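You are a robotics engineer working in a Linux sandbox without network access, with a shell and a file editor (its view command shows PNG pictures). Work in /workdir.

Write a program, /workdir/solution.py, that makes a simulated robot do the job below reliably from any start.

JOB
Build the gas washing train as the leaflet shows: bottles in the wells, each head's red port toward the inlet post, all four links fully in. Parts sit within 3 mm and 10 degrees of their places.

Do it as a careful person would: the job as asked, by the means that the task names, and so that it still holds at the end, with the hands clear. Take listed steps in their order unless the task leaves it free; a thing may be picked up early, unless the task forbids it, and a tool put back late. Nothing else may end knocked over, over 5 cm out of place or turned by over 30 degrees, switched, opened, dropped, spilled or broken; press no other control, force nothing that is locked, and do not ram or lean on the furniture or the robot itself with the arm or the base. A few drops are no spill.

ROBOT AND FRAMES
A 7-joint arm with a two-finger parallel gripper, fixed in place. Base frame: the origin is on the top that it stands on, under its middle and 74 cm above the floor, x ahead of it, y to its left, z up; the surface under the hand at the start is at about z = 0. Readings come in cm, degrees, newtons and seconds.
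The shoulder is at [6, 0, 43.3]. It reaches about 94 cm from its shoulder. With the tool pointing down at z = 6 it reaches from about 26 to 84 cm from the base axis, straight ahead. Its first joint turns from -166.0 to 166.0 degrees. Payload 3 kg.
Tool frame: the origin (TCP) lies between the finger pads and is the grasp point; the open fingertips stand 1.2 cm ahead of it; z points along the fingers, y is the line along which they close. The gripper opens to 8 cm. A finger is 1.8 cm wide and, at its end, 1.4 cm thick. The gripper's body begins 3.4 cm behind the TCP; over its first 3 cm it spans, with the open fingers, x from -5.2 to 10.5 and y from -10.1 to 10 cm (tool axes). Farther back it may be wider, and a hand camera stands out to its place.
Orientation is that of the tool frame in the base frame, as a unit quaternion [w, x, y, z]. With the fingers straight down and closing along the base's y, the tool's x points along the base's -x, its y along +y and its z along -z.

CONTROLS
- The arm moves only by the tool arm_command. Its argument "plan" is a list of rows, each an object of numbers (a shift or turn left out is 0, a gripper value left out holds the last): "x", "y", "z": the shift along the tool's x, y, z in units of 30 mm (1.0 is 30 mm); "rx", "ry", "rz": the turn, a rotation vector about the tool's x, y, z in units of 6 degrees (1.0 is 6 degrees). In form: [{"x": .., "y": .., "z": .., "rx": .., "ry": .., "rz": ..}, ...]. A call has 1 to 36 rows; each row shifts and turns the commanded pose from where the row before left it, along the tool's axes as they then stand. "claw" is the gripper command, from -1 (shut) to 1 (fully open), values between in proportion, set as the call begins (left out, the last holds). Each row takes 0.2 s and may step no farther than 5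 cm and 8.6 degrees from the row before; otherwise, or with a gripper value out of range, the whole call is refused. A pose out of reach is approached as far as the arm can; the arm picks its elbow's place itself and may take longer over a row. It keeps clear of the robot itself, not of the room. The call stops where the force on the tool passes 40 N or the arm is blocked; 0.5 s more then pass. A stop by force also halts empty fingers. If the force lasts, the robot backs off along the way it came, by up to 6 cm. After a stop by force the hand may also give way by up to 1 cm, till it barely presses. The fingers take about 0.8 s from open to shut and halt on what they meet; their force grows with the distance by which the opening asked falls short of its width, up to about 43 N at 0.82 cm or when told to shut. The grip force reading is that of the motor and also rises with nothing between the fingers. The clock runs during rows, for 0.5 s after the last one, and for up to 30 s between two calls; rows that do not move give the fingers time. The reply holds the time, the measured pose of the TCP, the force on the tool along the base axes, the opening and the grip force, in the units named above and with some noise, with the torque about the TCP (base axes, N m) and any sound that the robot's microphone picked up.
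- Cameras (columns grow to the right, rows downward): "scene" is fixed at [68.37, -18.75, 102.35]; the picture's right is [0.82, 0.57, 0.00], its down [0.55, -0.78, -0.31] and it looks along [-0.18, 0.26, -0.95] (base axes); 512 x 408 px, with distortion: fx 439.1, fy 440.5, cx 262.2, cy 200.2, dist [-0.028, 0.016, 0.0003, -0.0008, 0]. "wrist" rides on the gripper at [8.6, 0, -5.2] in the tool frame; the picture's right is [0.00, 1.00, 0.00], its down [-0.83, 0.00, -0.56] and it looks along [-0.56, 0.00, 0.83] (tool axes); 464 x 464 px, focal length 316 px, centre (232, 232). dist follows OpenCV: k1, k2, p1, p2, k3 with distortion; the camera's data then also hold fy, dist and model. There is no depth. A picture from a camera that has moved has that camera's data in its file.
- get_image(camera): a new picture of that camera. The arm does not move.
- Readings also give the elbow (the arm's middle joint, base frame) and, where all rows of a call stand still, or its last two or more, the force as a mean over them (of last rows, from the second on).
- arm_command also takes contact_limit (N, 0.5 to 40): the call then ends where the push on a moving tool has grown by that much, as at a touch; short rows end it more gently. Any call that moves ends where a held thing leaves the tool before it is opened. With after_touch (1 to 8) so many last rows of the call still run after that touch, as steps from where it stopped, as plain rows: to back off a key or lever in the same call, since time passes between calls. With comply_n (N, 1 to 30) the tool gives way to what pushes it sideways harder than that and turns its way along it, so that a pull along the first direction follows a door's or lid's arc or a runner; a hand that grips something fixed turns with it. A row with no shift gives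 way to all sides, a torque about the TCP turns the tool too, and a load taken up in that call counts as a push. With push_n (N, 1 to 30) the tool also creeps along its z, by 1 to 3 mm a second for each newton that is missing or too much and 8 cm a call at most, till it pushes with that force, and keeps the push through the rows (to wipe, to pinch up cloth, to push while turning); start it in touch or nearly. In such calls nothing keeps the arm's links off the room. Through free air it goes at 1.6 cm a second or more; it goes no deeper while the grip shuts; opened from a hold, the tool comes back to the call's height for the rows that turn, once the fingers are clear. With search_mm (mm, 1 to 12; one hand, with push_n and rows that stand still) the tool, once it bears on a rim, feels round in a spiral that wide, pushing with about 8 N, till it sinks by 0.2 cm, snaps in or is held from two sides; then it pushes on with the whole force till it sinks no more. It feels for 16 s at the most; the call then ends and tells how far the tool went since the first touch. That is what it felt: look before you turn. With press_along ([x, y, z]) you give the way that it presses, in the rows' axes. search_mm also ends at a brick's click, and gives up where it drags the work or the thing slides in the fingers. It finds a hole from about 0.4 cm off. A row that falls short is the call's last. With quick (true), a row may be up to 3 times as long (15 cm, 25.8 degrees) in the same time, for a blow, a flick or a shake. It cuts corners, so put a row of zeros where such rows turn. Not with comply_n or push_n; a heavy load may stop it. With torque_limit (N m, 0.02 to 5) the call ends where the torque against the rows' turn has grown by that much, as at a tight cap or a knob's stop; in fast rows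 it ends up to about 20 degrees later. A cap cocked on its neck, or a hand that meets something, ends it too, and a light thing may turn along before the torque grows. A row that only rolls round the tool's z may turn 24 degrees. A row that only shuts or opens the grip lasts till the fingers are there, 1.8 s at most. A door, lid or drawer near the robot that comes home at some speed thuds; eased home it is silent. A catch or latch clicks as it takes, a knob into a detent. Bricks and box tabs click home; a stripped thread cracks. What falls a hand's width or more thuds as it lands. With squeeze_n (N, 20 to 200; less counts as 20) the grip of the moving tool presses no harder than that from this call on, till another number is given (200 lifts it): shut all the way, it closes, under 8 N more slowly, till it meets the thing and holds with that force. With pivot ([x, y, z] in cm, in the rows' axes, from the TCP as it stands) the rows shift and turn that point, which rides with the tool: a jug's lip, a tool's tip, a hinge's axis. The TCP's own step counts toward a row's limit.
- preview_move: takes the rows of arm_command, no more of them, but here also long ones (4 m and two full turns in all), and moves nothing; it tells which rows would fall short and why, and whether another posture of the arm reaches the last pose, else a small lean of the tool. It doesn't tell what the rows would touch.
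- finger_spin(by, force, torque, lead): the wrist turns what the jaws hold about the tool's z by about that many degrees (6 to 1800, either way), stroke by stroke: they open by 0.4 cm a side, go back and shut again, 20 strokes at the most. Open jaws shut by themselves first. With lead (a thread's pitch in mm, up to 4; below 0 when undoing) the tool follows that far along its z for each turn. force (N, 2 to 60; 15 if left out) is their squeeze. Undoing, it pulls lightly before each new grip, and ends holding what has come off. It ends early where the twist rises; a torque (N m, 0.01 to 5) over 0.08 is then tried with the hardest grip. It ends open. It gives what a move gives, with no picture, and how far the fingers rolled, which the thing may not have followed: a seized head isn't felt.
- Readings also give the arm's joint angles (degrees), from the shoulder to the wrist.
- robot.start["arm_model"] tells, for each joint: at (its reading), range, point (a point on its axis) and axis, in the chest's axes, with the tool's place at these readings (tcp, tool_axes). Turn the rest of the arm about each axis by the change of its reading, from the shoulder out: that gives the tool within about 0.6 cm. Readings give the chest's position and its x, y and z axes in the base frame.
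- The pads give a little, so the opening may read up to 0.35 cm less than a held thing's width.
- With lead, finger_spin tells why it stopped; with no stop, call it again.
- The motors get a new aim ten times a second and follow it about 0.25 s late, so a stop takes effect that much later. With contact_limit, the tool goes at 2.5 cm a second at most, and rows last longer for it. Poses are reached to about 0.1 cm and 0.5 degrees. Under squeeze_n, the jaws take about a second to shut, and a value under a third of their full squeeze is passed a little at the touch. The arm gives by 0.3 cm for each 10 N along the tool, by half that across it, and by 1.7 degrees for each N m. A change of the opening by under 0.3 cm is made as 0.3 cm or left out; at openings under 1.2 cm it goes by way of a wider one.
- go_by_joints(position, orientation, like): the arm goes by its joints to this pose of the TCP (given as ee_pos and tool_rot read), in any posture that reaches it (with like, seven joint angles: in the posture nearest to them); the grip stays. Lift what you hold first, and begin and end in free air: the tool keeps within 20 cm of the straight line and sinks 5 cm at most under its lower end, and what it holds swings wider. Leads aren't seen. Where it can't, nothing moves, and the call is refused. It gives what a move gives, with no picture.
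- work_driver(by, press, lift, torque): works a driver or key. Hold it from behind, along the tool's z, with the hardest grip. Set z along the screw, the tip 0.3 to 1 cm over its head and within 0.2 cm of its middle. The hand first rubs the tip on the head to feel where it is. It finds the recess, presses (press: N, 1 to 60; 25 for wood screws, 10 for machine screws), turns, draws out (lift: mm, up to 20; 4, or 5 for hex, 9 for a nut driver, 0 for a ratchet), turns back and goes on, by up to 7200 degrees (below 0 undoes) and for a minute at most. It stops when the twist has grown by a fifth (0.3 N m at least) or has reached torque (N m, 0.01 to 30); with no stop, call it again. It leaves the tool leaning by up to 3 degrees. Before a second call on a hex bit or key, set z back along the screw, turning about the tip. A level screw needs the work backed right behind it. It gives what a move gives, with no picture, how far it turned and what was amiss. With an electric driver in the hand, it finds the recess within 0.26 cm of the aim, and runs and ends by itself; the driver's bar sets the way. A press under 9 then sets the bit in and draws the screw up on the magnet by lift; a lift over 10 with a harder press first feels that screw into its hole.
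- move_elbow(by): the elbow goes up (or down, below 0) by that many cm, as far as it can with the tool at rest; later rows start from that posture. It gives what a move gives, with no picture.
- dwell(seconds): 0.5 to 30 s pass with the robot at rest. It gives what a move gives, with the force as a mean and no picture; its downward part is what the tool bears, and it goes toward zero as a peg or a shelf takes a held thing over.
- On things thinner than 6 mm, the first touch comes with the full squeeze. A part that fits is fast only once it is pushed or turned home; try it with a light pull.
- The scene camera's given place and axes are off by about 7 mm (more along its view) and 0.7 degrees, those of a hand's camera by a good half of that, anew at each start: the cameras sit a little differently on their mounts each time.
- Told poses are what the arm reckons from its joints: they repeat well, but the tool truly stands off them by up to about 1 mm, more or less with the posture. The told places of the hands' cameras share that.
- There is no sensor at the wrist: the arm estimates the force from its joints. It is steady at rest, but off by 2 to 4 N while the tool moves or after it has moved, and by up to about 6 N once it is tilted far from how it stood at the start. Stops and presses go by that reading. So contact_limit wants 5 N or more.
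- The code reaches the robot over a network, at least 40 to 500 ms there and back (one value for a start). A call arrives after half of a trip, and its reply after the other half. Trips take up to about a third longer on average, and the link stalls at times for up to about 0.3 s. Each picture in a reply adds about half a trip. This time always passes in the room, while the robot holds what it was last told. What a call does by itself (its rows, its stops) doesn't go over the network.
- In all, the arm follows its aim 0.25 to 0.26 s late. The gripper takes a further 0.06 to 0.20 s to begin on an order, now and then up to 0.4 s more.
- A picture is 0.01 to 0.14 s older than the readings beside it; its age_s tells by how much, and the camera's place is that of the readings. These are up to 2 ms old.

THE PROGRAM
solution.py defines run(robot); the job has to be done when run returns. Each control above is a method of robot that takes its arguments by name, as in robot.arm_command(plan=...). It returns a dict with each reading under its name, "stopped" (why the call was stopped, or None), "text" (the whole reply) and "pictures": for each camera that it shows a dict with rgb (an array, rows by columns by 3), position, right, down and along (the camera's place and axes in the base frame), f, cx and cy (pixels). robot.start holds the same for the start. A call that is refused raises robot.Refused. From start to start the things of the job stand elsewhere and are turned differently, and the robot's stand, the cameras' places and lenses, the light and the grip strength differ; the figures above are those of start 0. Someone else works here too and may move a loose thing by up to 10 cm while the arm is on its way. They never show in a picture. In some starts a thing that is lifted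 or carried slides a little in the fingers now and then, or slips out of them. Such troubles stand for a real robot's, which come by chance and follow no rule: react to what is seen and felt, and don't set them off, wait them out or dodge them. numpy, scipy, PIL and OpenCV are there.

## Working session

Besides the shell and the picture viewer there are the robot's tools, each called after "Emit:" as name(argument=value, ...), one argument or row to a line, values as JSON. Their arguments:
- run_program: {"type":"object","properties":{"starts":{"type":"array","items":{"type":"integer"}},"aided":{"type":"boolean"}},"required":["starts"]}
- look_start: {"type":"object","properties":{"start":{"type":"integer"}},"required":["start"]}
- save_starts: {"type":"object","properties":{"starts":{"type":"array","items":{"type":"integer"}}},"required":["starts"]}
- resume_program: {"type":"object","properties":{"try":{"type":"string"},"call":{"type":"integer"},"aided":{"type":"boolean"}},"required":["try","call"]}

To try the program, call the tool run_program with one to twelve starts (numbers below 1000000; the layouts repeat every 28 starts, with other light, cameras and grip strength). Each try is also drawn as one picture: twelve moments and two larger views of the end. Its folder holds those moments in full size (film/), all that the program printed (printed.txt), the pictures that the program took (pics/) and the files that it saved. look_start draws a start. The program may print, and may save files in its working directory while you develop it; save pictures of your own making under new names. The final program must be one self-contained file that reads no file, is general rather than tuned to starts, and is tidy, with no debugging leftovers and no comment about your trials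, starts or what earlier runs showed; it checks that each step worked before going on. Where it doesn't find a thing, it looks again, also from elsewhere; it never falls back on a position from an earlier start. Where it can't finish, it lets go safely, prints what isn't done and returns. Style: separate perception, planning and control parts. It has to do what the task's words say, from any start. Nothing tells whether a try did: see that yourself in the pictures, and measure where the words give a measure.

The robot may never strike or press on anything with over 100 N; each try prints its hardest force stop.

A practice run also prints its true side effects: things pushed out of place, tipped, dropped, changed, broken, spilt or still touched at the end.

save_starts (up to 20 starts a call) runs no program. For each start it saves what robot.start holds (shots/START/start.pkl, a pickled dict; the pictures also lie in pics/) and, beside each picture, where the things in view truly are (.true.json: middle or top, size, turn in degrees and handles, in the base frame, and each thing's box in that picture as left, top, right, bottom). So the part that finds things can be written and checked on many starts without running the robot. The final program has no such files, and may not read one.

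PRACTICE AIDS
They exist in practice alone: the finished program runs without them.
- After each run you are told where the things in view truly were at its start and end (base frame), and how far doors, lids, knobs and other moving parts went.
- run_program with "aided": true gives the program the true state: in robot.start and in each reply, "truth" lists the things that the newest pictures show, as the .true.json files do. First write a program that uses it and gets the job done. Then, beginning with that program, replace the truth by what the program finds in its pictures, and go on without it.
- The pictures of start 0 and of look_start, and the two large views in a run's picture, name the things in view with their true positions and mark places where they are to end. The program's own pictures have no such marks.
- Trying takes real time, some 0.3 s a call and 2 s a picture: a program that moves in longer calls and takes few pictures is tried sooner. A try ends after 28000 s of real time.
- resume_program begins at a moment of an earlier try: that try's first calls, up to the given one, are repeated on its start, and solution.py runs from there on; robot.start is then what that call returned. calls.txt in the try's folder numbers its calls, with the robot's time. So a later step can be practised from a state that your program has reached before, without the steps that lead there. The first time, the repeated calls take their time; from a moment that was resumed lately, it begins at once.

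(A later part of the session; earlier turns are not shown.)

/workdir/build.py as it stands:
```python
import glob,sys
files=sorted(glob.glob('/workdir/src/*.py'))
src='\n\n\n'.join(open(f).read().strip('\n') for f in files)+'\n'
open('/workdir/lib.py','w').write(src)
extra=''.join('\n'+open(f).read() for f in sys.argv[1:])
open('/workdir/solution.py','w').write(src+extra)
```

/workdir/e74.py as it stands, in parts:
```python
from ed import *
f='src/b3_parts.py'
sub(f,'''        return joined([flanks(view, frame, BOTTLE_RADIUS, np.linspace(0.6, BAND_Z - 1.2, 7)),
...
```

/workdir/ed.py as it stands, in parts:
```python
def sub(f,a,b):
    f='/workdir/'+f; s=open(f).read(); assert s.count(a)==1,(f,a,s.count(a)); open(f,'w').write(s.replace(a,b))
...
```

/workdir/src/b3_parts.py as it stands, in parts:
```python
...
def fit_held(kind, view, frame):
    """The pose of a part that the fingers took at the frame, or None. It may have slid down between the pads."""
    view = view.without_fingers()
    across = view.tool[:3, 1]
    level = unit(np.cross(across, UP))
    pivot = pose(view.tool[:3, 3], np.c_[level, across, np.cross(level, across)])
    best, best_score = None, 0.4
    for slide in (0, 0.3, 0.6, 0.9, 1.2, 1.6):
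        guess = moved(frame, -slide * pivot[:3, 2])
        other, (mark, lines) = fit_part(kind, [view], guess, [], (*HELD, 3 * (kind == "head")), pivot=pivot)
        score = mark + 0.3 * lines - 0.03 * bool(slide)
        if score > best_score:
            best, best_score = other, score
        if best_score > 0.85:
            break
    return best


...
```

Emit:
run_program(
  starts=[225,226,229,234,237,238,239,241,246,247,248,250],
)

```text
start 225: the program ran to its end; ended at 860 s after 547 calls; force stops 0; side effects: none; picture: runs/030_start225/film.png
truly, at the start (base frame, cm): gas washing bottle middle [50.0, -1.9, 5.3], turned 98.0 degrees; bottle head middle [78.0, 1.4, 6.9], turned 25.0 degrees; tube link middle [32.6, 20.9, 3.3], turned 13.0 degrees; gas washing bottle middle [18.1, 20.0, 1.6], turned -89.0 degrees; bottle head middle [78.0, 7.6, 6.9], turned -40.0 degrees; tube link middle [54.6, 5.1, 3.3], turned -148.0 degrees; gas washing bottle middle [53.7, 29.3, 2.3], turned -3.0 degrees; bottle head middle [78.0, 13.8, 6.9], turned 15.0 degrees; tube link middle [46.1, 5.9, 3.3], turned 126.0 degrees; gas washing bottle middle [27.8, 5.2, 5.3], turned 0.0 degrees; bottle head middle [78.0, 20.0, 6.9], turned -20.0 degrees; tube link middle [87.3, 14.5, 0.9], turned -11.0 degrees; bottle block middle [54.0, 13.7, 6.9], turned 0.0 degrees; gas train kit board middle [54.5, 10.7, 4.7], turned 0.0 degrees
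truly, at the end (base frame, cm): gas washing bottle middle [65.7, 13.6, 6.5], turned 61.0 degrees; bottle head middle [49.0, 13.7, 8.3], turned 1.0 degrees; tube link middle [63.0, 13.6, 13.9], turned -2.0 degrees; gas washing bottle middle [60.1, 13.7, 6.5], turned -83.0 degrees; bottle head middle [60.2, 13.7, 8.3], turned 1.0 degrees; tube link middle [57.3, 13.7, 13.9], turned -180.0 degrees; gas washing bottle middle [48.9, 13.7, 6.5], turned 74.0 degrees; bottle head middle [65.8, 13.6, 8.3], turned 1.0 degrees; tube link middle [51.8, 13.7, 13.9], turned -1.0 degrees; gas washing bottle middle [54.6, 13.7, 6.5], turned -87.0 degrees; bottle head middle [54.6, 13.7, 8.3], turned 3.0 degrees; tube link middle [46.2, 13.7, 13.9], turned 0.0 degrees; bottle block middle [54.0, 13.7, 6.9], turned 0.0 degrees; gas train kit board middle [54.5, 10.7, 4.7], turned 0.0 degrees; gas train leaflet middle [53.8, 42.9, 13.3], turned -3.0 degrees
the bottle is not in the fingers; looking again
The gas washing train is built.

start 226: the program ran to its end; ended at 652 s after 404 calls; force stops 0; side effects: none; picture: runs/030_start226/film.png
truly, at the start (base frame, cm): gas washing bottle middle [35.1, -3.6, 5.3], turned -139.0 degrees; bottle head middle [78.0, -3.6, 6.9], turned 25.0 degrees; tube link middle [50.1, -6.5, 3.3], turned -180.0 degrees; gas washing bottle middle [26.2, -8.2, 5.3], turned 99.0 degrees; bottle head middle [78.0, 2.6, 6.9], turned -40.0 degrees; tube link middle [61.3, 1.4, 3.3], turned -172.0 degrees; gas washing bottle middle [28.2, 17.8, 5.3], turned -156.0 degrees; bottle head middle [78.0, 8.8, 6.9], turned 15.0 degrees; tube link middle [52.1, 0.5, 3.3], turned -146.0 degrees; gas washing bottle middle [27.8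, 0.2, 5.3], turned 0.0 degrees; bottle head middle [78.0, 15.0, 6.9], turned -20.0 degrees; tube link middle [85.2, -4.8, 1.7], turned -9.0 degrees; bottle block middle [54.0, 8.7, 6.9], turned 0.0 degrees; gas train kit board middle [54.5, 5.7, 4.7], turned 0.0 degrees; gas train leaflet middle [45.5, 37.1, 13.3], turned -10.0 degrees
truly, at the end (base frame, cm): gas washing bottle middle [65.7, 8.6, 6.5], turned -154.0 degrees; bottle head middle [48.9, 8.7, 8.3], turned 0.0 degrees; tube link middle [51.7, 8.7, 13.9], turned 180.0 degrees; gas washing bottle middle [48.9, 8.7, 6.5], turned 9.0 degrees; bottle head middle [60.2, 8.7, 8.3], turned 0.0 degrees; tube link middle [57.3, 8.7, 13.9], turned -179.0 degrees; gas washing bottle middle [60.2, 8.7, 6.5], turned 39.0 degrees; bottle head middle [65.8, 8.7, 8.3], turned 0.0 degrees; tube link middle [62.9, 8.7, 13.9], turned 179.0 degrees; gas washing bottle middle [54.6, 8.7, 6.5], turned -75.0 degrees; bottle head middle [54.6, 8.7, 8.3], turned 0.0 degrees; tube link middle [46.1, 8.7, 13.9], turned -179.0 degrees; bottle block middle [54.0, 8.7, 6.9], turned 0.0 degrees; gas train kit board middle [54.5, 5.7, 4.7], turned 0.0 degrees; gas train leaflet middle [45.5, 37.1, 13.3], turned -10.0 degrees
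The gas washing train is built.

start 229: the program ran to its end; ended at 909 s after 437 calls; force stops 0; side effects: none; picture: runs/030_start229/film.png
truly, at the start (base frame, cm): gas washing bottle middle [44.6, 21.5, 5.3], turned 147.0 degrees; bottle head middle [83.0, 1.4, 6.9], turned 25.0 degrees; tube link middle [58.1, -3.6, 3.3], turned -172.0 degrees; gas washing bottle middle [23.3, -5.9, 1.6], turned 91.0 degrees; bottle head middle [83.0, 7.6, 6.9], turned -40.0 degrees; tube link middle [58.1, 4.5, 3.3], turned -118.0 degrees; gas washing bottle middle [39.4, 9.6, 5.3], turned 64.0 degrees; bottle head middle [83.0, 13.8, 6.9], turned 15.0 degrees; tube link middle [50.2, 5.8, 3.3], turned 9.0 degrees; gas washing bottle middle [32.8, 5.2, 5.3], turned 0.0 degrees; bottle head middle [83.0, 20.0, 6.9], turned -20.0 degrees; tube link middle [63.9, 23.6, 1.7], turned 43.0 degrees; gas train leaflet middle [61.4, 42.5, 13.3], turned -13.0 degrees; bottle block middle [59.0, 13.7, 6.9], turned 0.0 degrees; gas train kit board middle [59.5, 10.7, 4.7], turned 0.0 degrees
truly, at the end (base frame, cm): gas washing bottle middle [59.6, 13.7, 6.5], turned 134.0 degrees; bottle head middle [54.0, 13.7, 8.3], turned 1.0 degrees; tube link middle [62.4, 13.7, 13.9], turned 180.0 degrees; gas washing bottle middle [65.1, 13.7, 6.5], turned 31.0 degrees; bottle head middle [65.2, 13.7, 8.3], turned 1.0 degrees; tube link middle [67.9, 13.7, 13.9], turned 179.0 degrees; gas washing bottle middle [53.9, 13.7, 6.5], turned 49.0 degrees; bottle head middle [70.8, 13.7, 8.3], turned 0.0 degrees; tube link middle [56.8, 13.7, 13.9], turned 0.0 degrees; gas washing bottle middle [70.8, 13.7, 6.5], turned -105.0 degrees; bottle head middle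 [59.6, 13.7, 8.3], turned 1.0 degrees; tube link middle [51.1, 13.7, 13.9], turned -180.0 degrees; bottle block middle [59.0, 13.7, 6.9], turned 0.0 degrees; gas train kit board middle [59.5, 10.7, 4.7], turned 0.0 degrees; gas train leaflet middle [61.4, 42.5, 13.3], turned -13.0 degrees
the link is not in the fingers; looking again
The gas washing train is built.

start 234: the program ran to its end; ended at 908 s after 413 calls; force stops 0; side effects: none; picture: runs/030_start234/film.png
truly, at the start (base frame, cm): gas washing bottle middle [32.9, 17.0, 5.3], turned 114.0 degrees; bottle head middle [78.0, -3.6, 6.9], turned 25.0 degrees; tube link middle [51.4, 17.9, 3.3], turned 114.0 degrees; gas washing bottle middle [28.6, -6.2, 5.3], turned -70.0 degrees; bottle head middle [78.0, 2.6, 6.9], turned -40.0 degrees; tube link middle [54.9, 2.8, 3.3], turned -164.0 degrees; gas washing bottle middle [36.2, -3.9, 5.3], turned 56.0 degrees; bottle head middle [78.0, 8.8, 6.9], turned 15.0 degrees; tube link middle [61.2, 3.0, 3.3], turned -14.0 degrees; gas washing bottle middle [27.8, 0.2, 5.3], turned 0.0 degrees; bottle head middle [78.0, 15.0, 6.9], turned -20.0 degrees; tube link middle [60.0, -7.5, 1.7], turned -133.0 degrees; gas train leaflet middle [63.4, 34.9, 13.3], turned -8.0 degrees
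truly, at the end (base frame, cm): gas washing bottle middle [54.5, 8.7, 6.5], turned 69.0 degrees; bottle head middle [48.9, 8.7, 8.3], turned 1.0 degrees; tube link middle [62.9, 8.7, 13.9], turned -178.0 degrees; gas washing bottle middle [48.9, 8.7, 6.5], turned -175.0 degrees; bottle head middle [60.2, 8.6, 8.3], turned 0.0 degrees; tube link middle [57.4, 8.7, 13.9], turned -1.0 degrees; gas washing bottle middle [65.8, 8.7, 6.5], turned 41.0 degrees; bottle head middle [65.7, 8.8, 8.3], turned 0.0 degrees; tube link middle [51.7, 8.7, 13.9], turned -180.0 degrees; gas washing bottle middle [60.1, 8.7, 6.5], turned -90.0 degrees; bottle head middle [54.5, 8.7, 8.3], turned -1.0 degrees; tube link middle [46.2, 8.7, 13.9], turned 1.0 degrees; bottle block middle [54.0, 8.7, 6.9], turned 0.0 degrees; gas train kit board middle [54.5, 5.7, 4.7], turned 0.0 degrees; gas train leaflet middle [63.4, 34.9, 13.3], turned -8.0 degrees
The gas washing train is built.

start 237: the program ran to its end; ended at 762 s after 405 calls; force stops 0; side effects: none; picture: runs/030_start237/film.png
truly, at the start (base frame, cm): gas washing bottle middle [32.8, 16.6, 5.3], turned -163.0 degrees; bottle head middle [78.0, -3.6, 6.9], turned 25.0 degrees; tube link middle [72.0, -0.4, 3.3], turned -139.0 degrees; gas washing bottle middle [26.7, 15.8, 5.3], turned -63.0 degrees; bottle head middle [78.0, 2.6, 6.9], turned -40.0 degrees; tube link middle [63.0, 0.5, 3.3], turned 141.0 degrees; gas washing bottle middle [48.3, 16.9, 5.3], turned 72.0 degrees; bottle head middle [78.0, 8.8, 6.9], turned 15.0 degrees; tube link middle [55.0, 1.0, 3.3], turned -82.0 degrees; gas washing bottle middle [27.8, 0.2, 5.3], turned 0.0 degrees; bottle head middle [78.0, 15.0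, 6.9], turned -20.0 degrees; tube link middle [84.4, 14.5, 1.7], turned -45.0 degrees; gas train leaflet middle [63.4, 35.7, 13.3], turned -12.0 degrees
truly, at the end (base frame, cm): gas washing bottle middle [60.2, 8.7, 6.5], turned 137.0 degrees; bottle head middle [48.8, 8.8, 8.3], turned 0.0 degrees; tube link middle [51.7, 8.8, 13.9], turned 0.0 degrees; gas washing bottle middle [54.5, 8.7, 6.5], turned 147.0 degrees; bottle head middle [60.1, 8.7, 8.3], turned 0.0 degrees; tube link middle [57.3, 8.7, 13.9], turned 179.0 degrees; gas washing bottle middle [65.8, 8.7, 6.5], turned 19.0 degrees; bottle head middle [65.7, 8.7, 8.3], turned 1.0 degrees; tube link middle [63.0, 8.7, 13.9], turned 0.0 degrees; gas washing bottle middle [48.9, 8.7, 6.5], turned -120.0 degrees; bottle head middle [54.5, 8.8, 8.3], turned 1.0 degrees; tube link middle [46.1, 8.7, 13.9], turned 2.0 degrees; bottle block middle [54.0, 8.7, 6.9], turned 0.0 degrees; gas train kit board middle [54.5, 5.7, 4.7], turned 0.0 degrees; gas train leaflet middle [63.4, 35.7, 13.3], turned -12.0 degrees
the bottle is not in the fingers; looking again
The gas washing train is built.

start 238: the program ran to its end; ended at 696 s after 378 calls; force stops 0; side effects: none; picture: runs/030_start238/film.png
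truly, at the start (base frame, cm): gas washing bottle middle [34.5, 5.1, 5.3], turned 117.0 degrees; bottle head middle [78.0, -3.6, 6.9], turned 25.0 degrees; tube link middle [25.8, -7.1, 3.3], turned 27.0 degrees; gas washing bottle middle [26.2, 12.8, 5.3], turned -112.0 degrees; bottle head middle [78.0, 2.6, 6.9], turned -40.0 degrees; tube link middle [58.8, 1.1, 3.3], turned -1.0 degrees; gas washing bottle middle [52.5, 15.4, 5.3], turned -114.0 degrees; bottle head middle [78.0, 8.8, 6.9], turned 15.0 degrees; tube link middle [58.2, -3.8, 3.3], turned 0.0 degrees; gas washing bottle middle [27.8, 0.2, 5.3], turned 0.0 degrees; bottle head middle [78.0, 15.0, 6.9], turned -20.0 degrees; tube link middle [68.2, 21.2, 0.9], turned -66.0 degrees; gas train leaflet middle [59.0, 36.2, 13.3], turned 6.0 degrees
truly, at the end (base frame, cm): gas washing bottle middle [48.9, 8.7, 6.5], turned 152.0 degrees; bottle head middle [48.9, 8.8, 8.3], turned 2.0 degrees; tube link middle [51.7, 8.8, 13.9], turned 179.0 degrees; gas washing bottle middle [54.6, 8.7, 6.5], turned 83.0 degrees; bottle head middle [60.2, 8.8, 8.3], turned 0.0 degrees; tube link middle [63.0, 8.7, 13.9], turned 0.0 degrees; gas washing bottle middle [60.2, 8.7, 6.5], turned -174.0 degrees; bottle head middle [65.7, 8.7, 8.3], turned 0.0 degrees; tube link middle [57.4, 8.8, 13.9], turned 0.0 degrees; gas washing bottle middle [65.8, 8.7, 6.5], turned -105.0 degrees; bottle head middle [54.5, 8.8, 8.3], turned 0.0 degrees; tube link middle [46.2, 8.7, 13.9], turned 2.0 degrees; bottle block middle [54.0, 8.7, 6.9], turned 0.0 degrees; gas train kit board middle [54.5, 5.7, 4.7], turned 0.0 degrees; gas train leaflet middle [59.0, 36.2, 13.3], turned 6.0 degrees
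The gas washing train is built.

start 239: the program ran to its end; ended at 823 s after 444 calls; force stops 0; side effects: none; picture: runs/030_start239/film.png
truly, at the start (base frame, cm): gas washing bottle middle [46.6, 55.6, 5.3], turned -163.0 degrees; bottle head middle [57.7, 59.7, 6.9], turned 70.0 degrees; tube link middle [28.8, 21.0, 0.9], turned 61.0 degrees; gas washing bottle middle [23.1, 56.3, 5.3], turned 121.0 degrees; bottle head middle [53.3, 64.1, 6.9], turned 5.0 degrees; tube link middle [39.0, 48.4, 3.3], turned -86.0 degrees; gas washing bottle middle [18.3, 53.2, 5.3], turned -166.0 degrees; bottle head middle [48.9, 68.4, 6.9], turned 60.0 degrees; tube link middle [34.5, 40.6, 3.3], turned 45.0 degrees; gas washing bottle middle [19.5, 26.9, 5.3], turned 45.0 degrees; bottle head middle [44.5, 72.8, 6.9], turned 25.0 degrees; tube link middle [28.6, 61.9, 1.7], turned 133.0 degrees; bottle block middle [32.0, 51.4, 6.9], turned 45.0 degrees; gas train leaflet middle [8.3, 68.6, 13.3], turned 51.0 degrees; gas train kit board middle [34.5, 49.6, 4.7], turned 45.0 degrees
truly, at the end (base frame, cm): gas washing bottle middle [32.4, 51.8, 6.5], turned -133.0 degrees; bottle head middle [28.5, 47.9, 8.3], turned 45.0 degrees; tube link middle [30.4, 49.8, 13.9], turned -135.0 degrees; gas washing bottle middle [36.3, 55.8, 6.5], turned 136.0 degrees; bottle head middle [36.4, 55.8, 8.3], turned 44.0 degrees; tube link middle [38.3, 57.7, 13.9], turned -137.0 degrees; gas washing bottle middle [40.3, 59.7, 6.5], turned -166.0 degrees; bottle head middle [40.4, 59.7, 8.3], turned 46.0 degrees; tube link middle [34.4, 53.9, 13.9], turned 47.0 degrees; gas washing bottle middle [28.4, 47.8, 6.5], turned 30.0 degrees; bottle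 head middle [32.5, 51.8, 8.3], turned 45.0 degrees; tube link middle [26.4, 45.8, 13.9], turned -135.0 degrees; bottle block middle [32.0, 51.4, 6.9], turned 45.0 degrees; gas train kit board middle [34.5, 49.6, 4.7], turned 45.0 degrees; gas train leaflet middle [8.3, 68.6, 13.3], turned 51.0 degrees
The gas washing train is built.

start 241: the program ran to its end; ended at 880 s after 491 calls; force stops 0; side effects: none; picture: runs/030_start241/film.png
truly, at the start (base frame, cm): gas washing bottle middle [61.5, -2.8, 5.3], turned -2.0 degrees; bottle head middle [83.0, 1.4, 6.9], turned 25.0 degrees; tube link middle [43.1, -2.4, 1.7], turned -131.0 degrees; gas washing bottle middle [54.1, 24.8, 5.3], turned -132.0 degrees; bottle head middle [83.0, 7.6, 6.9], turned -40.0 degrees; tube link middle [54.0, 7.0, 3.3], turned -5.0 degrees; bottle head middle [83.0, 13.8, 6.9], turned 15.0 degrees; tube link middle [61.7, 5.6, 3.3], turned -27.0 degrees; gas washing bottle middle [32.8, 5.2, 5.3], turned 0.0 degrees; bottle head middle [83.0, 20.0, 6.9], turned -20.0 degrees; tube link middle [88.6, -9.2, 0.7], turned 101.0 degrees; bottle block middle [59.0, 13.7, 6.9], turned 0.0 degrees; gas train kit board middle [59.5, 10.7, 4.7], turned 0.0 degrees
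truly, at the end (base frame, cm): gas washing bottle middle [70.8, 13.7, 6.5], turned -2.0 degrees; bottle head middle [53.9, 13.7, 8.3], turned 0.0 degrees; tube link middle [56.8, 13.7, 13.9], turned 0.0 degrees; gas washing bottle middle [53.9, 13.7, 6.5], turned -162.0 degrees; bottle head middle [65.2, 13.7, 8.3], turned 0.0 degrees; tube link middle [62.4, 13.7, 13.9], turned 0.0 degrees; gas washing bottle middle [65.1, 13.7, 6.5], turned -180.0 degrees; bottle head middle [70.8, 13.7, 8.3], turned 1.0 degrees; tube link middle [68.1, 13.7, 13.9], turned 0.0 degrees; gas washing bottle middle [59.6, 13.7, 6.5], turned -105.0 degrees; bottle head middle [59.6, 13.6, 8.3], turned 0.0 degrees; tube link middle [51.2, 13.6, 13.9], turned 0.0 degrees; bottle block middle [59.0, 13.7, 6.9], turned 0.0 degrees; gas train kit board middle [59.5, 10.7, 4.7], turned 0.0 degrees; gas train leaflet middle [58.0, 42.3, 13.3], turned -6.0 degrees
The gas washing train is built.

start 246: the program ran to its end; ended at 576 s after 364 calls; force stops 0; side effects: none; picture: runs/030_start246/film.png
truly, at the start (base frame, cm): gas washing bottle middle [22.8, 38.4, 5.3], turned -12.0 degrees; bottle head middle [64.8, 52.6, 6.9], turned 70.0 degrees; tube link middle [43.7, 22.7, 0.9], turned 158.0 degrees; gas washing bottle middle [27.0, 43.8, 5.3], turned 69.0 degrees; bottle head middle [60.4, 57.0, 6.9], turned 5.0 degrees; tube link middle [49.7, 45.2, 3.3], turned 83.0 degrees; gas washing bottle middle [30.1, 28.4, 5.3], turned 155.0 degrees; bottle head middle [56.0, 61.4, 6.9], turned 60.0 degrees; tube link middle [46.0, 38.9, 3.3], turned 121.0 degrees; gas washing bottle middle [26.6, 19.8, 5.3], turned 45.0 degrees; bottle head middle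 [51.6, 65.8, 6.9], turned 25.0 degrees; tube link middle [37.9, 21.3, 3.3], turned -168.0 degrees; gas train leaflet middle [28.8, 66.6, 13.3], turned 44.0 degrees; bottle block middle [39.1, 44.3, 6.9], turned 45.0 degrees; gas train kit board middle [41.6, 42.6, 4.7], turned 45.0 degrees
truly, at the end (base frame, cm): gas washing bottle middle [35.5, 40.7, 6.5], turned -26.0 degrees; bottle head middle [35.5, 40.7, 8.3], turned 45.0 degrees; tube link middle [33.6, 38.8, 13.9], turned 45.0 degrees; gas washing bottle middle [43.4, 48.7, 6.5], turned 84.0 degrees; bottle head middle [43.4, 48.7, 8.3], turned 45.0 degrees; tube link middle [45.4, 50.6, 13.9], turned -137.0 degrees; gas washing bottle middle [39.5, 44.7, 6.5], turned 125.0 degrees; bottle head middle [47.4, 52.6, 8.3], turned 45.0 degrees; tube link middle [41.5, 46.7, 13.9], turned 48.0 degrees; gas washing bottle middle [47.4, 52.6, 6.5], turned -30.0 degrees; bottle head middle [39.6, 44.7, 8.3], turned 43.0 degrees; tube link middle [37.5, 42.7, 13.9], turned -135.0 degrees; bottle block middle [39.1, 44.3, 6.9], turned 45.0 degrees; gas train kit board middle [41.6, 42.6, 4.7], turned 45.0 degrees; gas train leaflet middle [28.8, 66.6, 13.3], turned 44.0 degrees
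The gas washing train is built.

start 247: the program ran to its end; ended at 828 s after 434 calls; force stops 0; side effects: none; picture: runs/030_start247/film.png
truly, at the start (base frame, cm): gas washing bottle middle [32.2, -5.8, 5.3], turned -26.0 degrees; bottle head middle [83.0, -3.6, 6.9], turned 25.0 degrees; tube link middle [67.4, 16.1, 3.3], turned 39.0 degrees; gas washing bottle middle [23.1, 17.5, 1.6], turned 88.0 degrees; bottle head middle [83.0, 2.6, 6.9], turned -40.0 degrees; tube link middle [55.3, 1.9, 3.3], turned 48.0 degrees; gas washing bottle middle [49.5, 19.9, 5.3], turned 61.0 degrees; bottle head middle [83.0, 8.8, 6.9], turned 15.0 degrees; tube link middle [63.2, -3.8, 3.3], turned 0.0 degrees; gas washing bottle middle [32.8, 0.2, 5.3], turned 0.0 degrees; bottle head middle [83.0, 15.0, 6.9], turned -20.0 degrees; tube link middle [79.3, 21.4, 1.3], turned -146.0 degrees; bottle block middle [59.0, 8.7, 6.9], turned 0.0 degrees; gas train kit board middle [59.5, 5.7, 4.7], turned 0.0 degrees
truly, at the end (base frame, cm): gas washing bottle middle [53.9, 8.6, 6.5], turned -130.0 degrees; bottle head middle [53.9, 8.6, 8.3], turned 1.0 degrees; tube link middle [68.0, 8.7, 13.9], turned 0.0 degrees; gas washing bottle middle [65.1, 8.7, 6.5], turned 148.0 degrees; bottle head middle [65.2, 8.7, 8.3], turned 2.0 degrees; tube link middle [56.7, 8.7, 13.9], turned -179.0 degrees; gas washing bottle middle [70.8, 8.7, 6.5], turned 76.0 degrees; bottle head middle [70.7, 8.7, 8.3], turned -2.0 degrees; tube link middle [62.4, 8.7, 13.9], turned -1.0 degrees; gas washing bottle middle [59.5, 8.7, 6.5], turned -60.0 degrees; bottle head middle [59.6, 8.7, 8.3], turned 1.0 degrees; tube link middle [51.2, 8.6, 13.9], turned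 -1.0 degrees; bottle block middle [59.0, 8.7, 6.9], turned 0.0 degrees; gas train kit board middle [59.5, 5.7, 4.7], turned 0.0 degrees; gas train leaflet middle [57.5, 37.5, 13.3], turned 10.0 degrees
The gas washing train is built.

start 248: the program ran to its end; ended at 731 s after 384 calls; force stops 0; side effects: none; picture: runs/030_start248/film.png
truly, at the start (base frame, cm): gas washing bottle middle [35.2, 5.3, 5.3], turned 108.0 degrees; bottle head middle [78.0, 1.4, 6.9], turned 25.0 degrees; tube link middle [59.7, 21.3, 3.3], turned -114.0 degrees; gas washing bottle middle [48.8, 29.6, 1.6], turned -173.0 degrees; bottle head middle [78.0, 7.6, 6.9], turned -40.0 degrees; tube link middle [50.9, 5.0, 3.3], turned 128.0 degrees; gas washing bottle middle [38.0, 21.5, 5.3], turned 159.0 degrees; bottle head middle [78.0, 13.8, 6.9], turned 15.0 degrees; tube link middle [58.2, 1.2, 3.3], turned 0.0 degrees; gas washing bottle middle [27.8, 5.2, 5.3], turned 0.0 degrees; bottle head middle [78.0, 20.0, 6.9], turned -20.0 degrees; tube link middle [67.2, 27.0, 0.9], turned -165.0 degrees; gas train leaflet middle [50.6, 43.5, 13.3], turned -8.0 degrees; bottle block middle [54.0, 13.7, 6.9], turned 0.0 degrees
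truly, at the end (base frame, cm): gas washing bottle middle [65.7, 13.7, 6.5], turned 77.0 degrees; bottle head middle [48.9, 13.6, 8.3], turned 1.0 degrees; tube link middle [62.9, 13.7, 13.9], turned -178.0 degrees; gas washing bottle middle [60.2, 13.7, 6.5], turned -79.0 degrees; bottle head middle [60.1, 13.7, 8.3], turned 1.0 degrees; tube link middle [57.3, 13.7, 13.9], turned 179.0 degrees; gas washing bottle middle [54.5, 13.7, 6.5], turned 130.0 degrees; bottle head middle [65.7, 13.8, 8.3], turned -1.0 degrees; tube link middle [51.8, 13.6, 13.9], turned 1.0 degrees; gas washing bottle middle [48.9, 13.6, 6.5], turned -135.0 degrees; bottle head middle [54.6, 13.7, 8.3], turned 1.0 degrees; tube link middle [46.1, 13.6, 13.9], turned 179.0 degrees; bottle block middle [54.0, 13.7, 6.9], turned 0.0 degrees; gas train kit board middle [54.5, 10.7, 4.7], turned 0.0 degrees; gas train leaflet middle [50.6, 43.6, 13.3], turned -8.0 degrees
The gas washing train is built.

start 250: the program ran to its end; ended at 875 s after 416 calls; force stops 0; side effects: none; picture: runs/030_start250/film.png
truly, at the start (base frame, cm): gas washing bottle middle [41.2, 10.4, 5.3], turned -103.0 degrees; bottle head middle [83.0, 1.4, 6.9], turned 25.0 degrees; tube link middle [70.6, 23.6, 3.3], turned -38.0 degrees; gas washing bottle middle [39.0, -0.3, 5.3], turned -27.0 degrees; bottle head middle [83.0, 7.6, 6.9], turned -40.0 degrees; tube link middle [61.4, 4.9, 3.3], turned 11.0 degrees; gas washing bottle middle [39.0, 22.8, 5.3], turned -123.0 degrees; bottle head middle [83.0, 13.8, 6.9], turned 15.0 degrees; tube link middle [63.2, 1.2, 3.3], turned 0.0 degrees; gas washing bottle middle [32.8, 5.2, 5.3], turned 0.0 degrees; bottle head middle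 [83.0, 20.0, 6.9], turned -20.0 degrees; tube link middle [58.3, 23.3, 1.7], turned -64.0 degrees; bottle block middle [59.0, 13.7, 6.9], turned 0.0 degrees; gas train kit board middle [59.5, 10.7, 4.7], turned 0.0 degrees
truly, at the end (base frame, cm): gas washing bottle middle [59.6, 13.7, 6.5], turned -104.0 degrees; bottle head middle [53.9, 13.7, 8.3], turned 1.0 degrees; tube link middle [62.4, 13.6, 13.9], turned -1.0 degrees; gas washing bottle middle [70.8, 13.7, 6.5], turned -73.0 degrees; bottle head middle [65.2, 13.6, 8.3], turned 0.0 degrees; tube link middle [68.0, 13.6, 13.9], turned 1.0 degrees; gas washing bottle middle [53.9, 13.7, 6.5], turned -137.0 degrees; bottle head middle [70.8, 13.6, 8.3], turned 0.0 degrees; tube link middle [56.8, 13.6, 13.9], turned -1.0 degrees; gas washing bottle middle [65.1, 13.7, 6.5], turned -120.0 degrees; bottle head middle [59.6, 13.7, 8.3], turned 1.0 degrees; tube link middle [51.1, 13.6, 13.9], turned 180.0 degrees; bottle block middle [59.0, 13.7, 6.9], turned 0.0 degrees; gas train kit board middle [59.5, 10.7, 4.7], turned 0.0 degrees; gas train leaflet middle [53.7, 42.6, 13.3], turned 7.0 degrees
something is in the way at the spare place; looking again
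something is in the way at the spare place; trying again
The gas washing train is built.
```

```bash
cd /workdir; grep -n -E "MOVE|TROUBLE" runs/030_start250/dev.txt | tail -12 | cut -c1-190; awk '/MOVE 1[2-4]/{p=1} p' runs/030_start250/dev.txt | grep -v "ring" | head -60 | cut -c1-200
```

```text
74: 321.9 #152 MOVE 4 bottle (-20.47 9.13 1.00 t0.0 y0.0) SEAT (-5.60 0.00 2.20 t0.0 y-0.0)  w3.2 lean 0/0 cost 0.2 0.1 cpu 9 
84: 362.4 #172 MOVE 5 bottle (-20.53 -14.00 1.00 t0.0 y0.0) SEAT (11.20 0.00 2.20 t0.0 y-45.0)  w3.2 lean 0/0 cost 0.7 0.2 cpu 10 
94: 406.4 #193 MOVE 6 head (23.51 0.11 11.40 t0.0 y13.2) SEAT (11.20 0.00 12.80 t0.0 y-0.0)  w3.4 lean 0/0 cost 2.0 0.7 cpu 11 
104: 450.6 #213 MOVE 7 head (23.50 -6.09 11.40 t0.0 y-41.8) SEAT (5.60 0.00 12.80 t0.0 y-0.0)  w3.4 lean 0/0 cost 1.9 0.8 cpu 9 
114: 495.2 #235 MOVE 8 head (23.48 6.31 11.40 t0.0 y-22.2) SEAT (0.00 0.00 12.80 t0.0 y-0.0)  w3.4 lean 0/0 cost 2.4 0.9 cpu 9 
124: 540.7 #257 MOVE 9 head (23.53 -12.29 11.40 t0.0 y23.2) SEAT (-5.60 0.00 12.80 t0.0 y-0.0)  w3.4 lean 0/0 cost 2.1 0.8 cpu 9 
134: 586.0 #279 MOVE 10 link (-27.52 8.91 1.00 t0.0 y-149.9) SEAT (8.40 0.00 11.60 t0.0 y-0.0)  w1.3 lean 0/0 cost 0.5 0.2 cpu 0 
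145: 619.8 #299 MOVE 11 link (-12.14 9.08 1.00 t0.0 y-29.8) SEAT (2.80 0.00 11.60 t0.0 y-0.0)  w1.3 lean 15/15 cost 1.6 0.3 cpu 0 
156: 653.6 #320 MOVE 12 link (3.61 -12.48 1.00 t0.0 y179.7) SEAT (-2.80 0.00 11.60 t0.0 y-0.0)  w1.3 lean 0/0 cost 2.4 0.0 cpu 0 
167: 686.5 #341 MOVE 13 link (0.74 10.72 1.64 t90.0 y116.6) PARK (-15.70 6.00 1.64 t90.0 y90.0) PINCH w1.8 lean 30/30 cost 2.7 4.5 cpu 43 LOW2 h3.0 yaw 26
175: 769.7 #367 MOVE 14 link (-15.78 5.95 1.64 t90.0 y89.9) PARK (-27.50 6.00 1.00 t0.0 y30.0)  w4.4 lean 50/40 cost 1.6 6.3 cpu 24 LOW2 h3.0 yaw 60
183: 830.8 #388 MOVE 15 link (-27.56 5.87 1.00 t0.0 y30.8) SEAT (-8.40 0.00 11.60 t0.0 y-0.0)  w1.3 lean 0/0 cost 0.8 0.2 cpu 0 
 653.6 #320 MOVE 12 link (3.61 -12.48 1.00 t0.0 y179.7) SEAT (-2.80 0.00 11.60 t0.0 y-0.0)  w1.3 lean 0/0 cost 2.4 0.0 cpu 0 
 659.0 #324   confirm v83 link  [0.79 0.  ] d [0.07 0.02 0.  ] (3.68 -12.46 1.00 t0.0 y-179.7) 
 663.3 #326   confirm v84 link  [0.79 0.69] d [-0.03 -0.01  0.  ] (3.66 -12.47 1.00 t0.0 y179.9) 
 674.2 #333   held v85 [0.56 0.68] d [-0.01  0.01  0.01] rot [-0. -0.  0.]  w 1.25
 674.2 #333   seat at (-2.74 0.03 11.60 t0.0 y-1.0)
 679.1 #336   held v86 [0.44 0.42] d [ 0.02  0.   -0.  ] rot [-0.  0.  0.]  w 1.25
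 683.3 #338   stop: stopped in row 6: the force on the tool changed by as much as was aske F [0.9, 3.4, 1.2] w 1.25 at [56.82, 13.6, 15.13]
 683.3 #338   home True off [ 0.02 -0.05  0.  ] F [0.9 3.4 1.2]
 686.5 #341   confirm v87 link  [0.76 0.69] d [-0.    0.01  0.  ] (-2.74 0.04 11.60 t0.0 y-1.1) 
 686.5 #341 MOVE 13 link (0.74 10.72 1.64 t90.0 y116.6) PARK (-15.70 6.00 1.64 t90.0 y90.0) PINCH w1.8 lean 30/30 cost 2.7 4.5 cpu 43 LOW2 h3.0 yaw 26
 722.7 #345   confirm v88 link  [0.74 0.67] d [-0.04  0.08  0.  ] (0.70 10.80 1.64 t90.0 y116.6) 
 727.0 #347   confirm v89 link  [0.74 0.64] d [-0.   -0.03  0.  ] (0.70 10.77 1.64 t90.0 y116.6) 
 743.7 #353   low done; gap 0.11 0.1 F [-0.2  1.1  0.2] q [ 34.  36.   1. 135. -45.  37. -12.] top [ 34.  24.   3. 140. -39.  42. -19.]
 752.1 #358   stop: stopped in row 19: the force on the tool changed by as much as was ask F [-0.3, 1.2, 1.0] w 1.72 at [40.1, 20.2, 2.53]
 756.0 #360   forget link (-15.70 6.00 1.64 t90.0 y90.0)
 769.7 #367 STOCK 95 views; missing []
 769.7 #367     link (-15.78 5.95 1.64 t90.0 y89.9) level
 769.7 #367 MOVE 14 link (-15.78 5.95 1.64 t90.0 y89.9) PARK (-27.50 6.00 1.00 t0.0 y30.0)  w4.4 lean 50/40 cost 1.6 6.3 cpu 24 LOW2 h3.0 yaw 60
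 802.8 #372   confirm v95 link  [0.88 0.67] d [-0.06  0.04  0.  ] (-15.84 6.01 1.64 t90.0 y90.2) 
 807.3 #374   confirm v96 link  [0.74 0.55] d [ 0.06 -0.03  0.  ] (-15.78 5.96 1.64 t90.0 y90.0) 
 820.6 #380   low done; gap 0.05 0.3 F [-0.3  1.8 -2.1] q [ -15.   55.   17.  128. -136.  -28.   14.] top [ -24.   47.   30.  131. -154.  -30.   35.]
 820.6 #381   held v97 [0.82 0.79] d [-0.   -0.02 -0.  ] rot [-0.  0. -0.]  w 4.24
 822.4 #383   held v98 [0.82 0.79] d [ 0. -0. -0.] rot [-0. -0. -0.]  w 4.24
 827.5 #385   stop: stopped in row 10: the force on the tool changed by as much as was ask F [0.3, 0.5, 0.3] w 4.24 at [32.37, 18.82, 4.07]
 830.8 #388   confirm v99 link  [0.59 0.75] d [-0.06 -0.13  0.  ] (-27.56 5.87 1.00 t0.0 y30.8) 
 830.8 #388 MOVE 15 link (-27.56 5.87 1.00 t0.0 y30.8) SEAT (-8.40 0.00 11.60 t0.0 y-0.0)  w1.3 lean 0/0 cost 0.8 0.2 cpu 0 
 838.1 #392   confirm v100 link  [0.79 0.  ] d [0.08 0.09 0.  ] (-27.48 5.96 1.00 t0.0 y31.2) 
 842.4 #394   confirm v101 link  [0.79 0.75] d [-0.01  0.01  0.  ] (-27.49 5.97 1.00 t0.0 y30.7) 
 854.0 #401   held v102 [0.31 0.68] d [-0.01  0.01 -0.01] rot [-0. -0. -0.]  w 1.25
 854.0 #401   seat at (-8.35 -0.00 11.60 t0.0 y-0.1)
 857.9 #404   held v103 [0.44 0.42] d [ 0.01 -0.   -0.  ] rot [ 0. -0.  0.]  w 1.25
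 862.0 #406   stop: stopped in row 6: the force on the tool changed by as much as was aske F [0.7, 1.2, 1.6] w 1.25 at [51.2, 13.66, 15.18]
 862.0 #406   home True off [0.05 0.03 0.02] F [0.7 1.2 1.6]
 865.0 #409   confirm v104 link  [0.76 0.69] d [0.02 0.   0.  ] (-8.33 0.00 11.60 t0.0 y-0.4) 
 873.9 #415 END cpu 204
```

```bash
cd /workdir; sed -n 10,74p runs/030_start250/dev.txt | grep -v "ring" | cut -c1-200; for d in runs/030*; do grep -H -B3 -E "TROUBLE" $d/dev.txt | grep -E "TROUBLE|MOVE|stop" | cut -c1-170; done | grep -v start250
```

```text
  66.5 #35     link (1.81 -8.80 1.00 t0.0 y-170.1) level
  66.5 #35     link (11.06 10.00 1.00 t0.0 y-36.8) level
  66.5 #35     bottle (-18.30 -3.28 1.00 t0.0 y0.0) level
  66.5 #35     bottle (-20.47 9.13 1.00 t0.0 y0.0) level
  66.5 #35     bottle (-26.71 -8.49 1.00 t0.0 y0.0) level
  66.5 #35     bottle (-20.53 -14.00 1.00 t0.0 y0.0) level
  66.5 #35     link (0.74 10.72 1.64 t90.0 y116.6) level
  66.5 #35 MOVE 0 link (1.81 -8.80 1.00 t0.0 y-170.1) PARK (-27.50 9.00 1.00 t0.0 y-150.0)  w1.3 lean 0/0 cost 2.4 2.8 cpu 14 
  87.1 #38   confirm v16 link  [0.79 0.  ] d [-0.06 -0.05  0.  ] (1.76 -8.85 1.00 t0.0 y-168.4) 
  91.5 #40   confirm v17 link  [0.79 0.64] d [0.06 0.07 0.  ] (1.82 -8.78 1.00 t0.0 y-169.0) 
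 106.2 #49   held v18 [0.59 0.65] d [-0.    0.01 -0.04] rot [-0.  0. -0.]  w 1.21
 110.3 #51   held v19 [0.56 0.7 ] d [-0.01 -0.   -0.01] rot [-0. -0.  0.]  w 1.21
 115.6 #53   stop: stopped in row 10: the force on the tool changed by as much as was ask F [-0.3, 0.9, 0.4] w 1.21 at [32.01, 22.64, 5.66]
 119.0 #56   confirm v20 link  [0.79 0.  ] d [-0.02 -0.09  0.  ] (-27.52 8.91 1.00 t0.0 y-149.9) 
 119.0 #56 MOVE 1 link (11.06 10.00 1.00 t0.0 y-36.8) PARK (-6.00 -7.50 1.00 t0.0 y90.0)  w1.3 lean 0/0 cost 0.2 3.6 cpu 11 
 134.5 #59   confirm v21 link  [0.79 0.  ] d [0.   0.07 0.  ] (11.06 10.07 1.00 t0.0 y-37.5) 
 138.9 #61   confirm v22 link  [0.79 0.75] d [-0.   -0.01  0.  ] (11.06 10.06 1.00 t0.0 y-37.4) 
 151.8 #69   held v23 [0.53 0.63] d [-0.01  0.01 -0.02] rot [ 0. -0.  0.]  w 1.25
 155.9 #71   held v24 [0.53 0.58] d [-0.  0.  0.] rot [0. 0. 0.]  w 1.25
 160.3 #73   stop: stopped in row 2: the force on the tool changed by as much as was aske F [-0.5, 0.8, -0.3] w 1.18 at [53.47, 6.01, 6.55]
 160.3 #73 TROUBLE something is in the way at the spare place
 172.4 #81   held v25 [0.35 0.72] d [0.01 0.03 1.46] rot [-0. -0. -0.]  w 1.18
 176.0 #83   held v26 [0.35 0.72] d [-0.01  0.02  0.02] rot [-0. -0. -0.]  w 1.18
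 180.1 #85   stop: stopped in row 6: the force on the tool changed by as much as was aske F [0.1, 1.9, -0.8] w 1.18 at [71.47, 22.53, 6.53]
 180.1 #85 TROUBLE something is in the way at the spare place
 194.1 #94   held v27 [0.57 0.47] d [-0.05 -0.03  0.53] rot [-0.  0. -0.]  w 1.17
 197.7 #96   held v28 [0.57 0.24] d [-0.02 -0.01 -0.01] rot [ 0.  0. -0.]  w 1.17
 202.2 #98   stop: stopped in row 6: the force on the tool changed by as much as was aske F [0.2, 1.8, 0.2] w 1.17 at [47.3, 22.75, 6.87]
 205.6 #101   confirm v29 link  [0.79 0.  ] d [-0.14  0.08  0.  ] (-12.14 9.08 1.00 t0.0 y-29.8) 
 215.7 #107 STOCK 33 views; missing []
 215.7 #107     head (23.53 -12.29 11.40 t0.0 y23.2) level
 215.7 #107     head (23.50 -6.09 11.40 t0.0 y-41.8) level
 215.7 #107     head (23.51 0.11 11.40 t0.0 y13.2) level
 215.7 #107     head (23.48 6.31 11.40 t0.0 y-22.2) level
 215.7 #107     link (3.61 -12.48 1.00 t0.0 y179.7) level
 215.7 #107     link (-27.52 8.91 1.00 t0.0 y-149.9) level
 215.7 #107     link (-12.14 9.08 1.00 t0.0 y-29.8) level
 215.7 #107     bottle (-18.30 -3.28 1.00 t0.0 y0.0) level
 215.7 #107     bottle (-20.47 9.13 1.00 t0.0 y0.0) level
 215.7 #107     bottle (-26.71 -8.49 1.00 t0.0 y0.0) level
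 215.7 #107     bottle (-20.53 -14.00 1.00 t0.0 y0.0) level
 215.7 #107     link (0.74 10.72 1.64 t90.0 y116.6) level
 215.7 #107 MOVE 2 bottle (-18.30 -3.28 1.00 t0.0 y0.0) SEAT (0.00 0.00 2.20 t0.0 y60.0)  w3.2 lean 0/0 cost 0.5 0.1 cpu 20 
 241.9 #110   confirm v33 bottle  [0.85 0.  ] d [0.06 0.07 0.  ] (-18.23 -3.20 1.00 t0.0 y0.0) 
 246.1 #112   confirm v34 bottle  [0.93 0.81] d [0.03 0.03 0.  ] (-18.20 -3.17 1.00 t0.0 y0.0) 
 258.0 #119   held v35 [0.77 0.5 ] d [-0.01  0.01 -0.03] rot [-0. -0. -0.]  w 3.06
 258.0 #119   seat at (0.02 -0.00 2.20 t0.0 y60.0)
 262.1 #122   held v36 [0.87 0.72] d [ 0.  0. -0.] rot [ 0. -0.  0.]  w 3.06
 266.8 #124   stop: stopped in row 9: the force on the tool changed by as much as was aske F [1.0, 1.5, 0.1] w 3.06 at [59.46, 13.69, 9.39]
 266.8 #124   home True off [-0.02  0.09  0.05] F [1.  1.5 0.1]
 270.1 #127   confirm v37 bottle  [0.86 0.  ] d [0.04 0.05 0.  ] (0.05 0.05 2.20 t0.0 y60.0) 
 270.1 #127 MOVE 3 bottle (-26.71 -8.49 1.00 t0.0 y0.0) SEAT (5.60 0.00 2.20 t0.0 y30.0)  w3.2 lean 0/0 cost 1.8 0.5 cpu 9 
 286.9 #131   confirm v38 bottle  [0.85 0.  ] d [0.   0.05 0.  ] (-26.71 -8.45 1.00 t0.0 y0.0) 
 291.1 #133   confirm v39 bottle  [0.93 0.38] d [-0.02  0.01  0.  ] (-26.73 -8.44 1.00 t0.0 y0.0) 
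 300.2 #138   POSTURE [-21, 17, 37, 140, 118, -10, 47] got [-20, 16, 37, 142, 111, -9, 54]
 302.2 #139   REFUSED [-20, 16, 37, 142, 111, -9, 54] -> [-10, 22, 25, 132, 79, 5, 26] [60.59  9.66 21.15] it found no way there; nothing moved
 310.0 #144   held v40 [0.88 0.61] d [-0.03  0.01 -0.05] rot [-0.  0.  0.]  w 3.15
 310.0 #144   seat at (5.58 0.02 2.20 t0.0 y30.0)
 314.2 #147   held v41 [0.85 0.56] d [-0.01 -0.    0.01] rot [-0. -0.  0.]  w 3.15
 318.6 #149   stop: stopped in row 9: the force on the tool changed by as much as was aske F [1.0, 2.3, -1.1] w 3.15 at [65.04, 13.65, 9.42]
 318.6 #149   home True off [0.06 0.05 0.06] F [ 1.   2.3 -1.1]
 321.9 #152   confirm v42 bottle  [0.86 0.  ] d [0.08 0.04 0.  ] (5.66 0.06 2.20 t0.0 y30.0) 
 321.9 #152 MOVE 4 bottle (-20.47 9.13 1.00 t0.0 y0.0) SEAT (-5.60 0.00 2.20 t0.0 y-0.0)  w3.2 lean 0/0 cost 0.2 0.1 cpu 9 
runs/030_start225/dev.txt- 470.3 #263   stop: stopped in row 4: the held thing left the tool; the commanded pose is  F [0.7, 0.9, -1.4] w 0.0 at [50.06, -1.99, 13.55]
runs/030_start225/dev.txt: 470.3 #263 TROUBLE the bottle is not in the fingers
runs/030_start229/dev.txt- 733.6 #340   stop: stopped in row 17: the held thing left the tool; the commanded pose is F [0.6, -1.4, -1.0] w 0.0 at [38.29, 21.49, 4.01]
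runs/030_start229/dev.txt: 733.6 #340 TROUBLE the link is not in the fingers
runs/030_start237/dev.txt- 173.7 #90   stop: stopped in row 4: the held thing left the tool; the commanded pose is  F [0.3, -0.3, -0.8] w 0.0 at [48.35, 16.83, 13.93]
runs/030_start237/dev.txt: 173.7 #90 TROUBLE the bottle is not in the fingers
```

```bash
cd /workdir; python3 - <<'EOF'
from ed import *
sub('src/b3_parts.py','for slide in (0, 0.3, 0.6, 0.9, 1.2, 1.6):','for slide in (0, 0.3, 0.6, 0.9, 1.2, 1.55, 1.9):')
EOF
python3 build.py dev.py; python3 -c "import solution"; rm -f dev.txt
```

```text
(no output)
```

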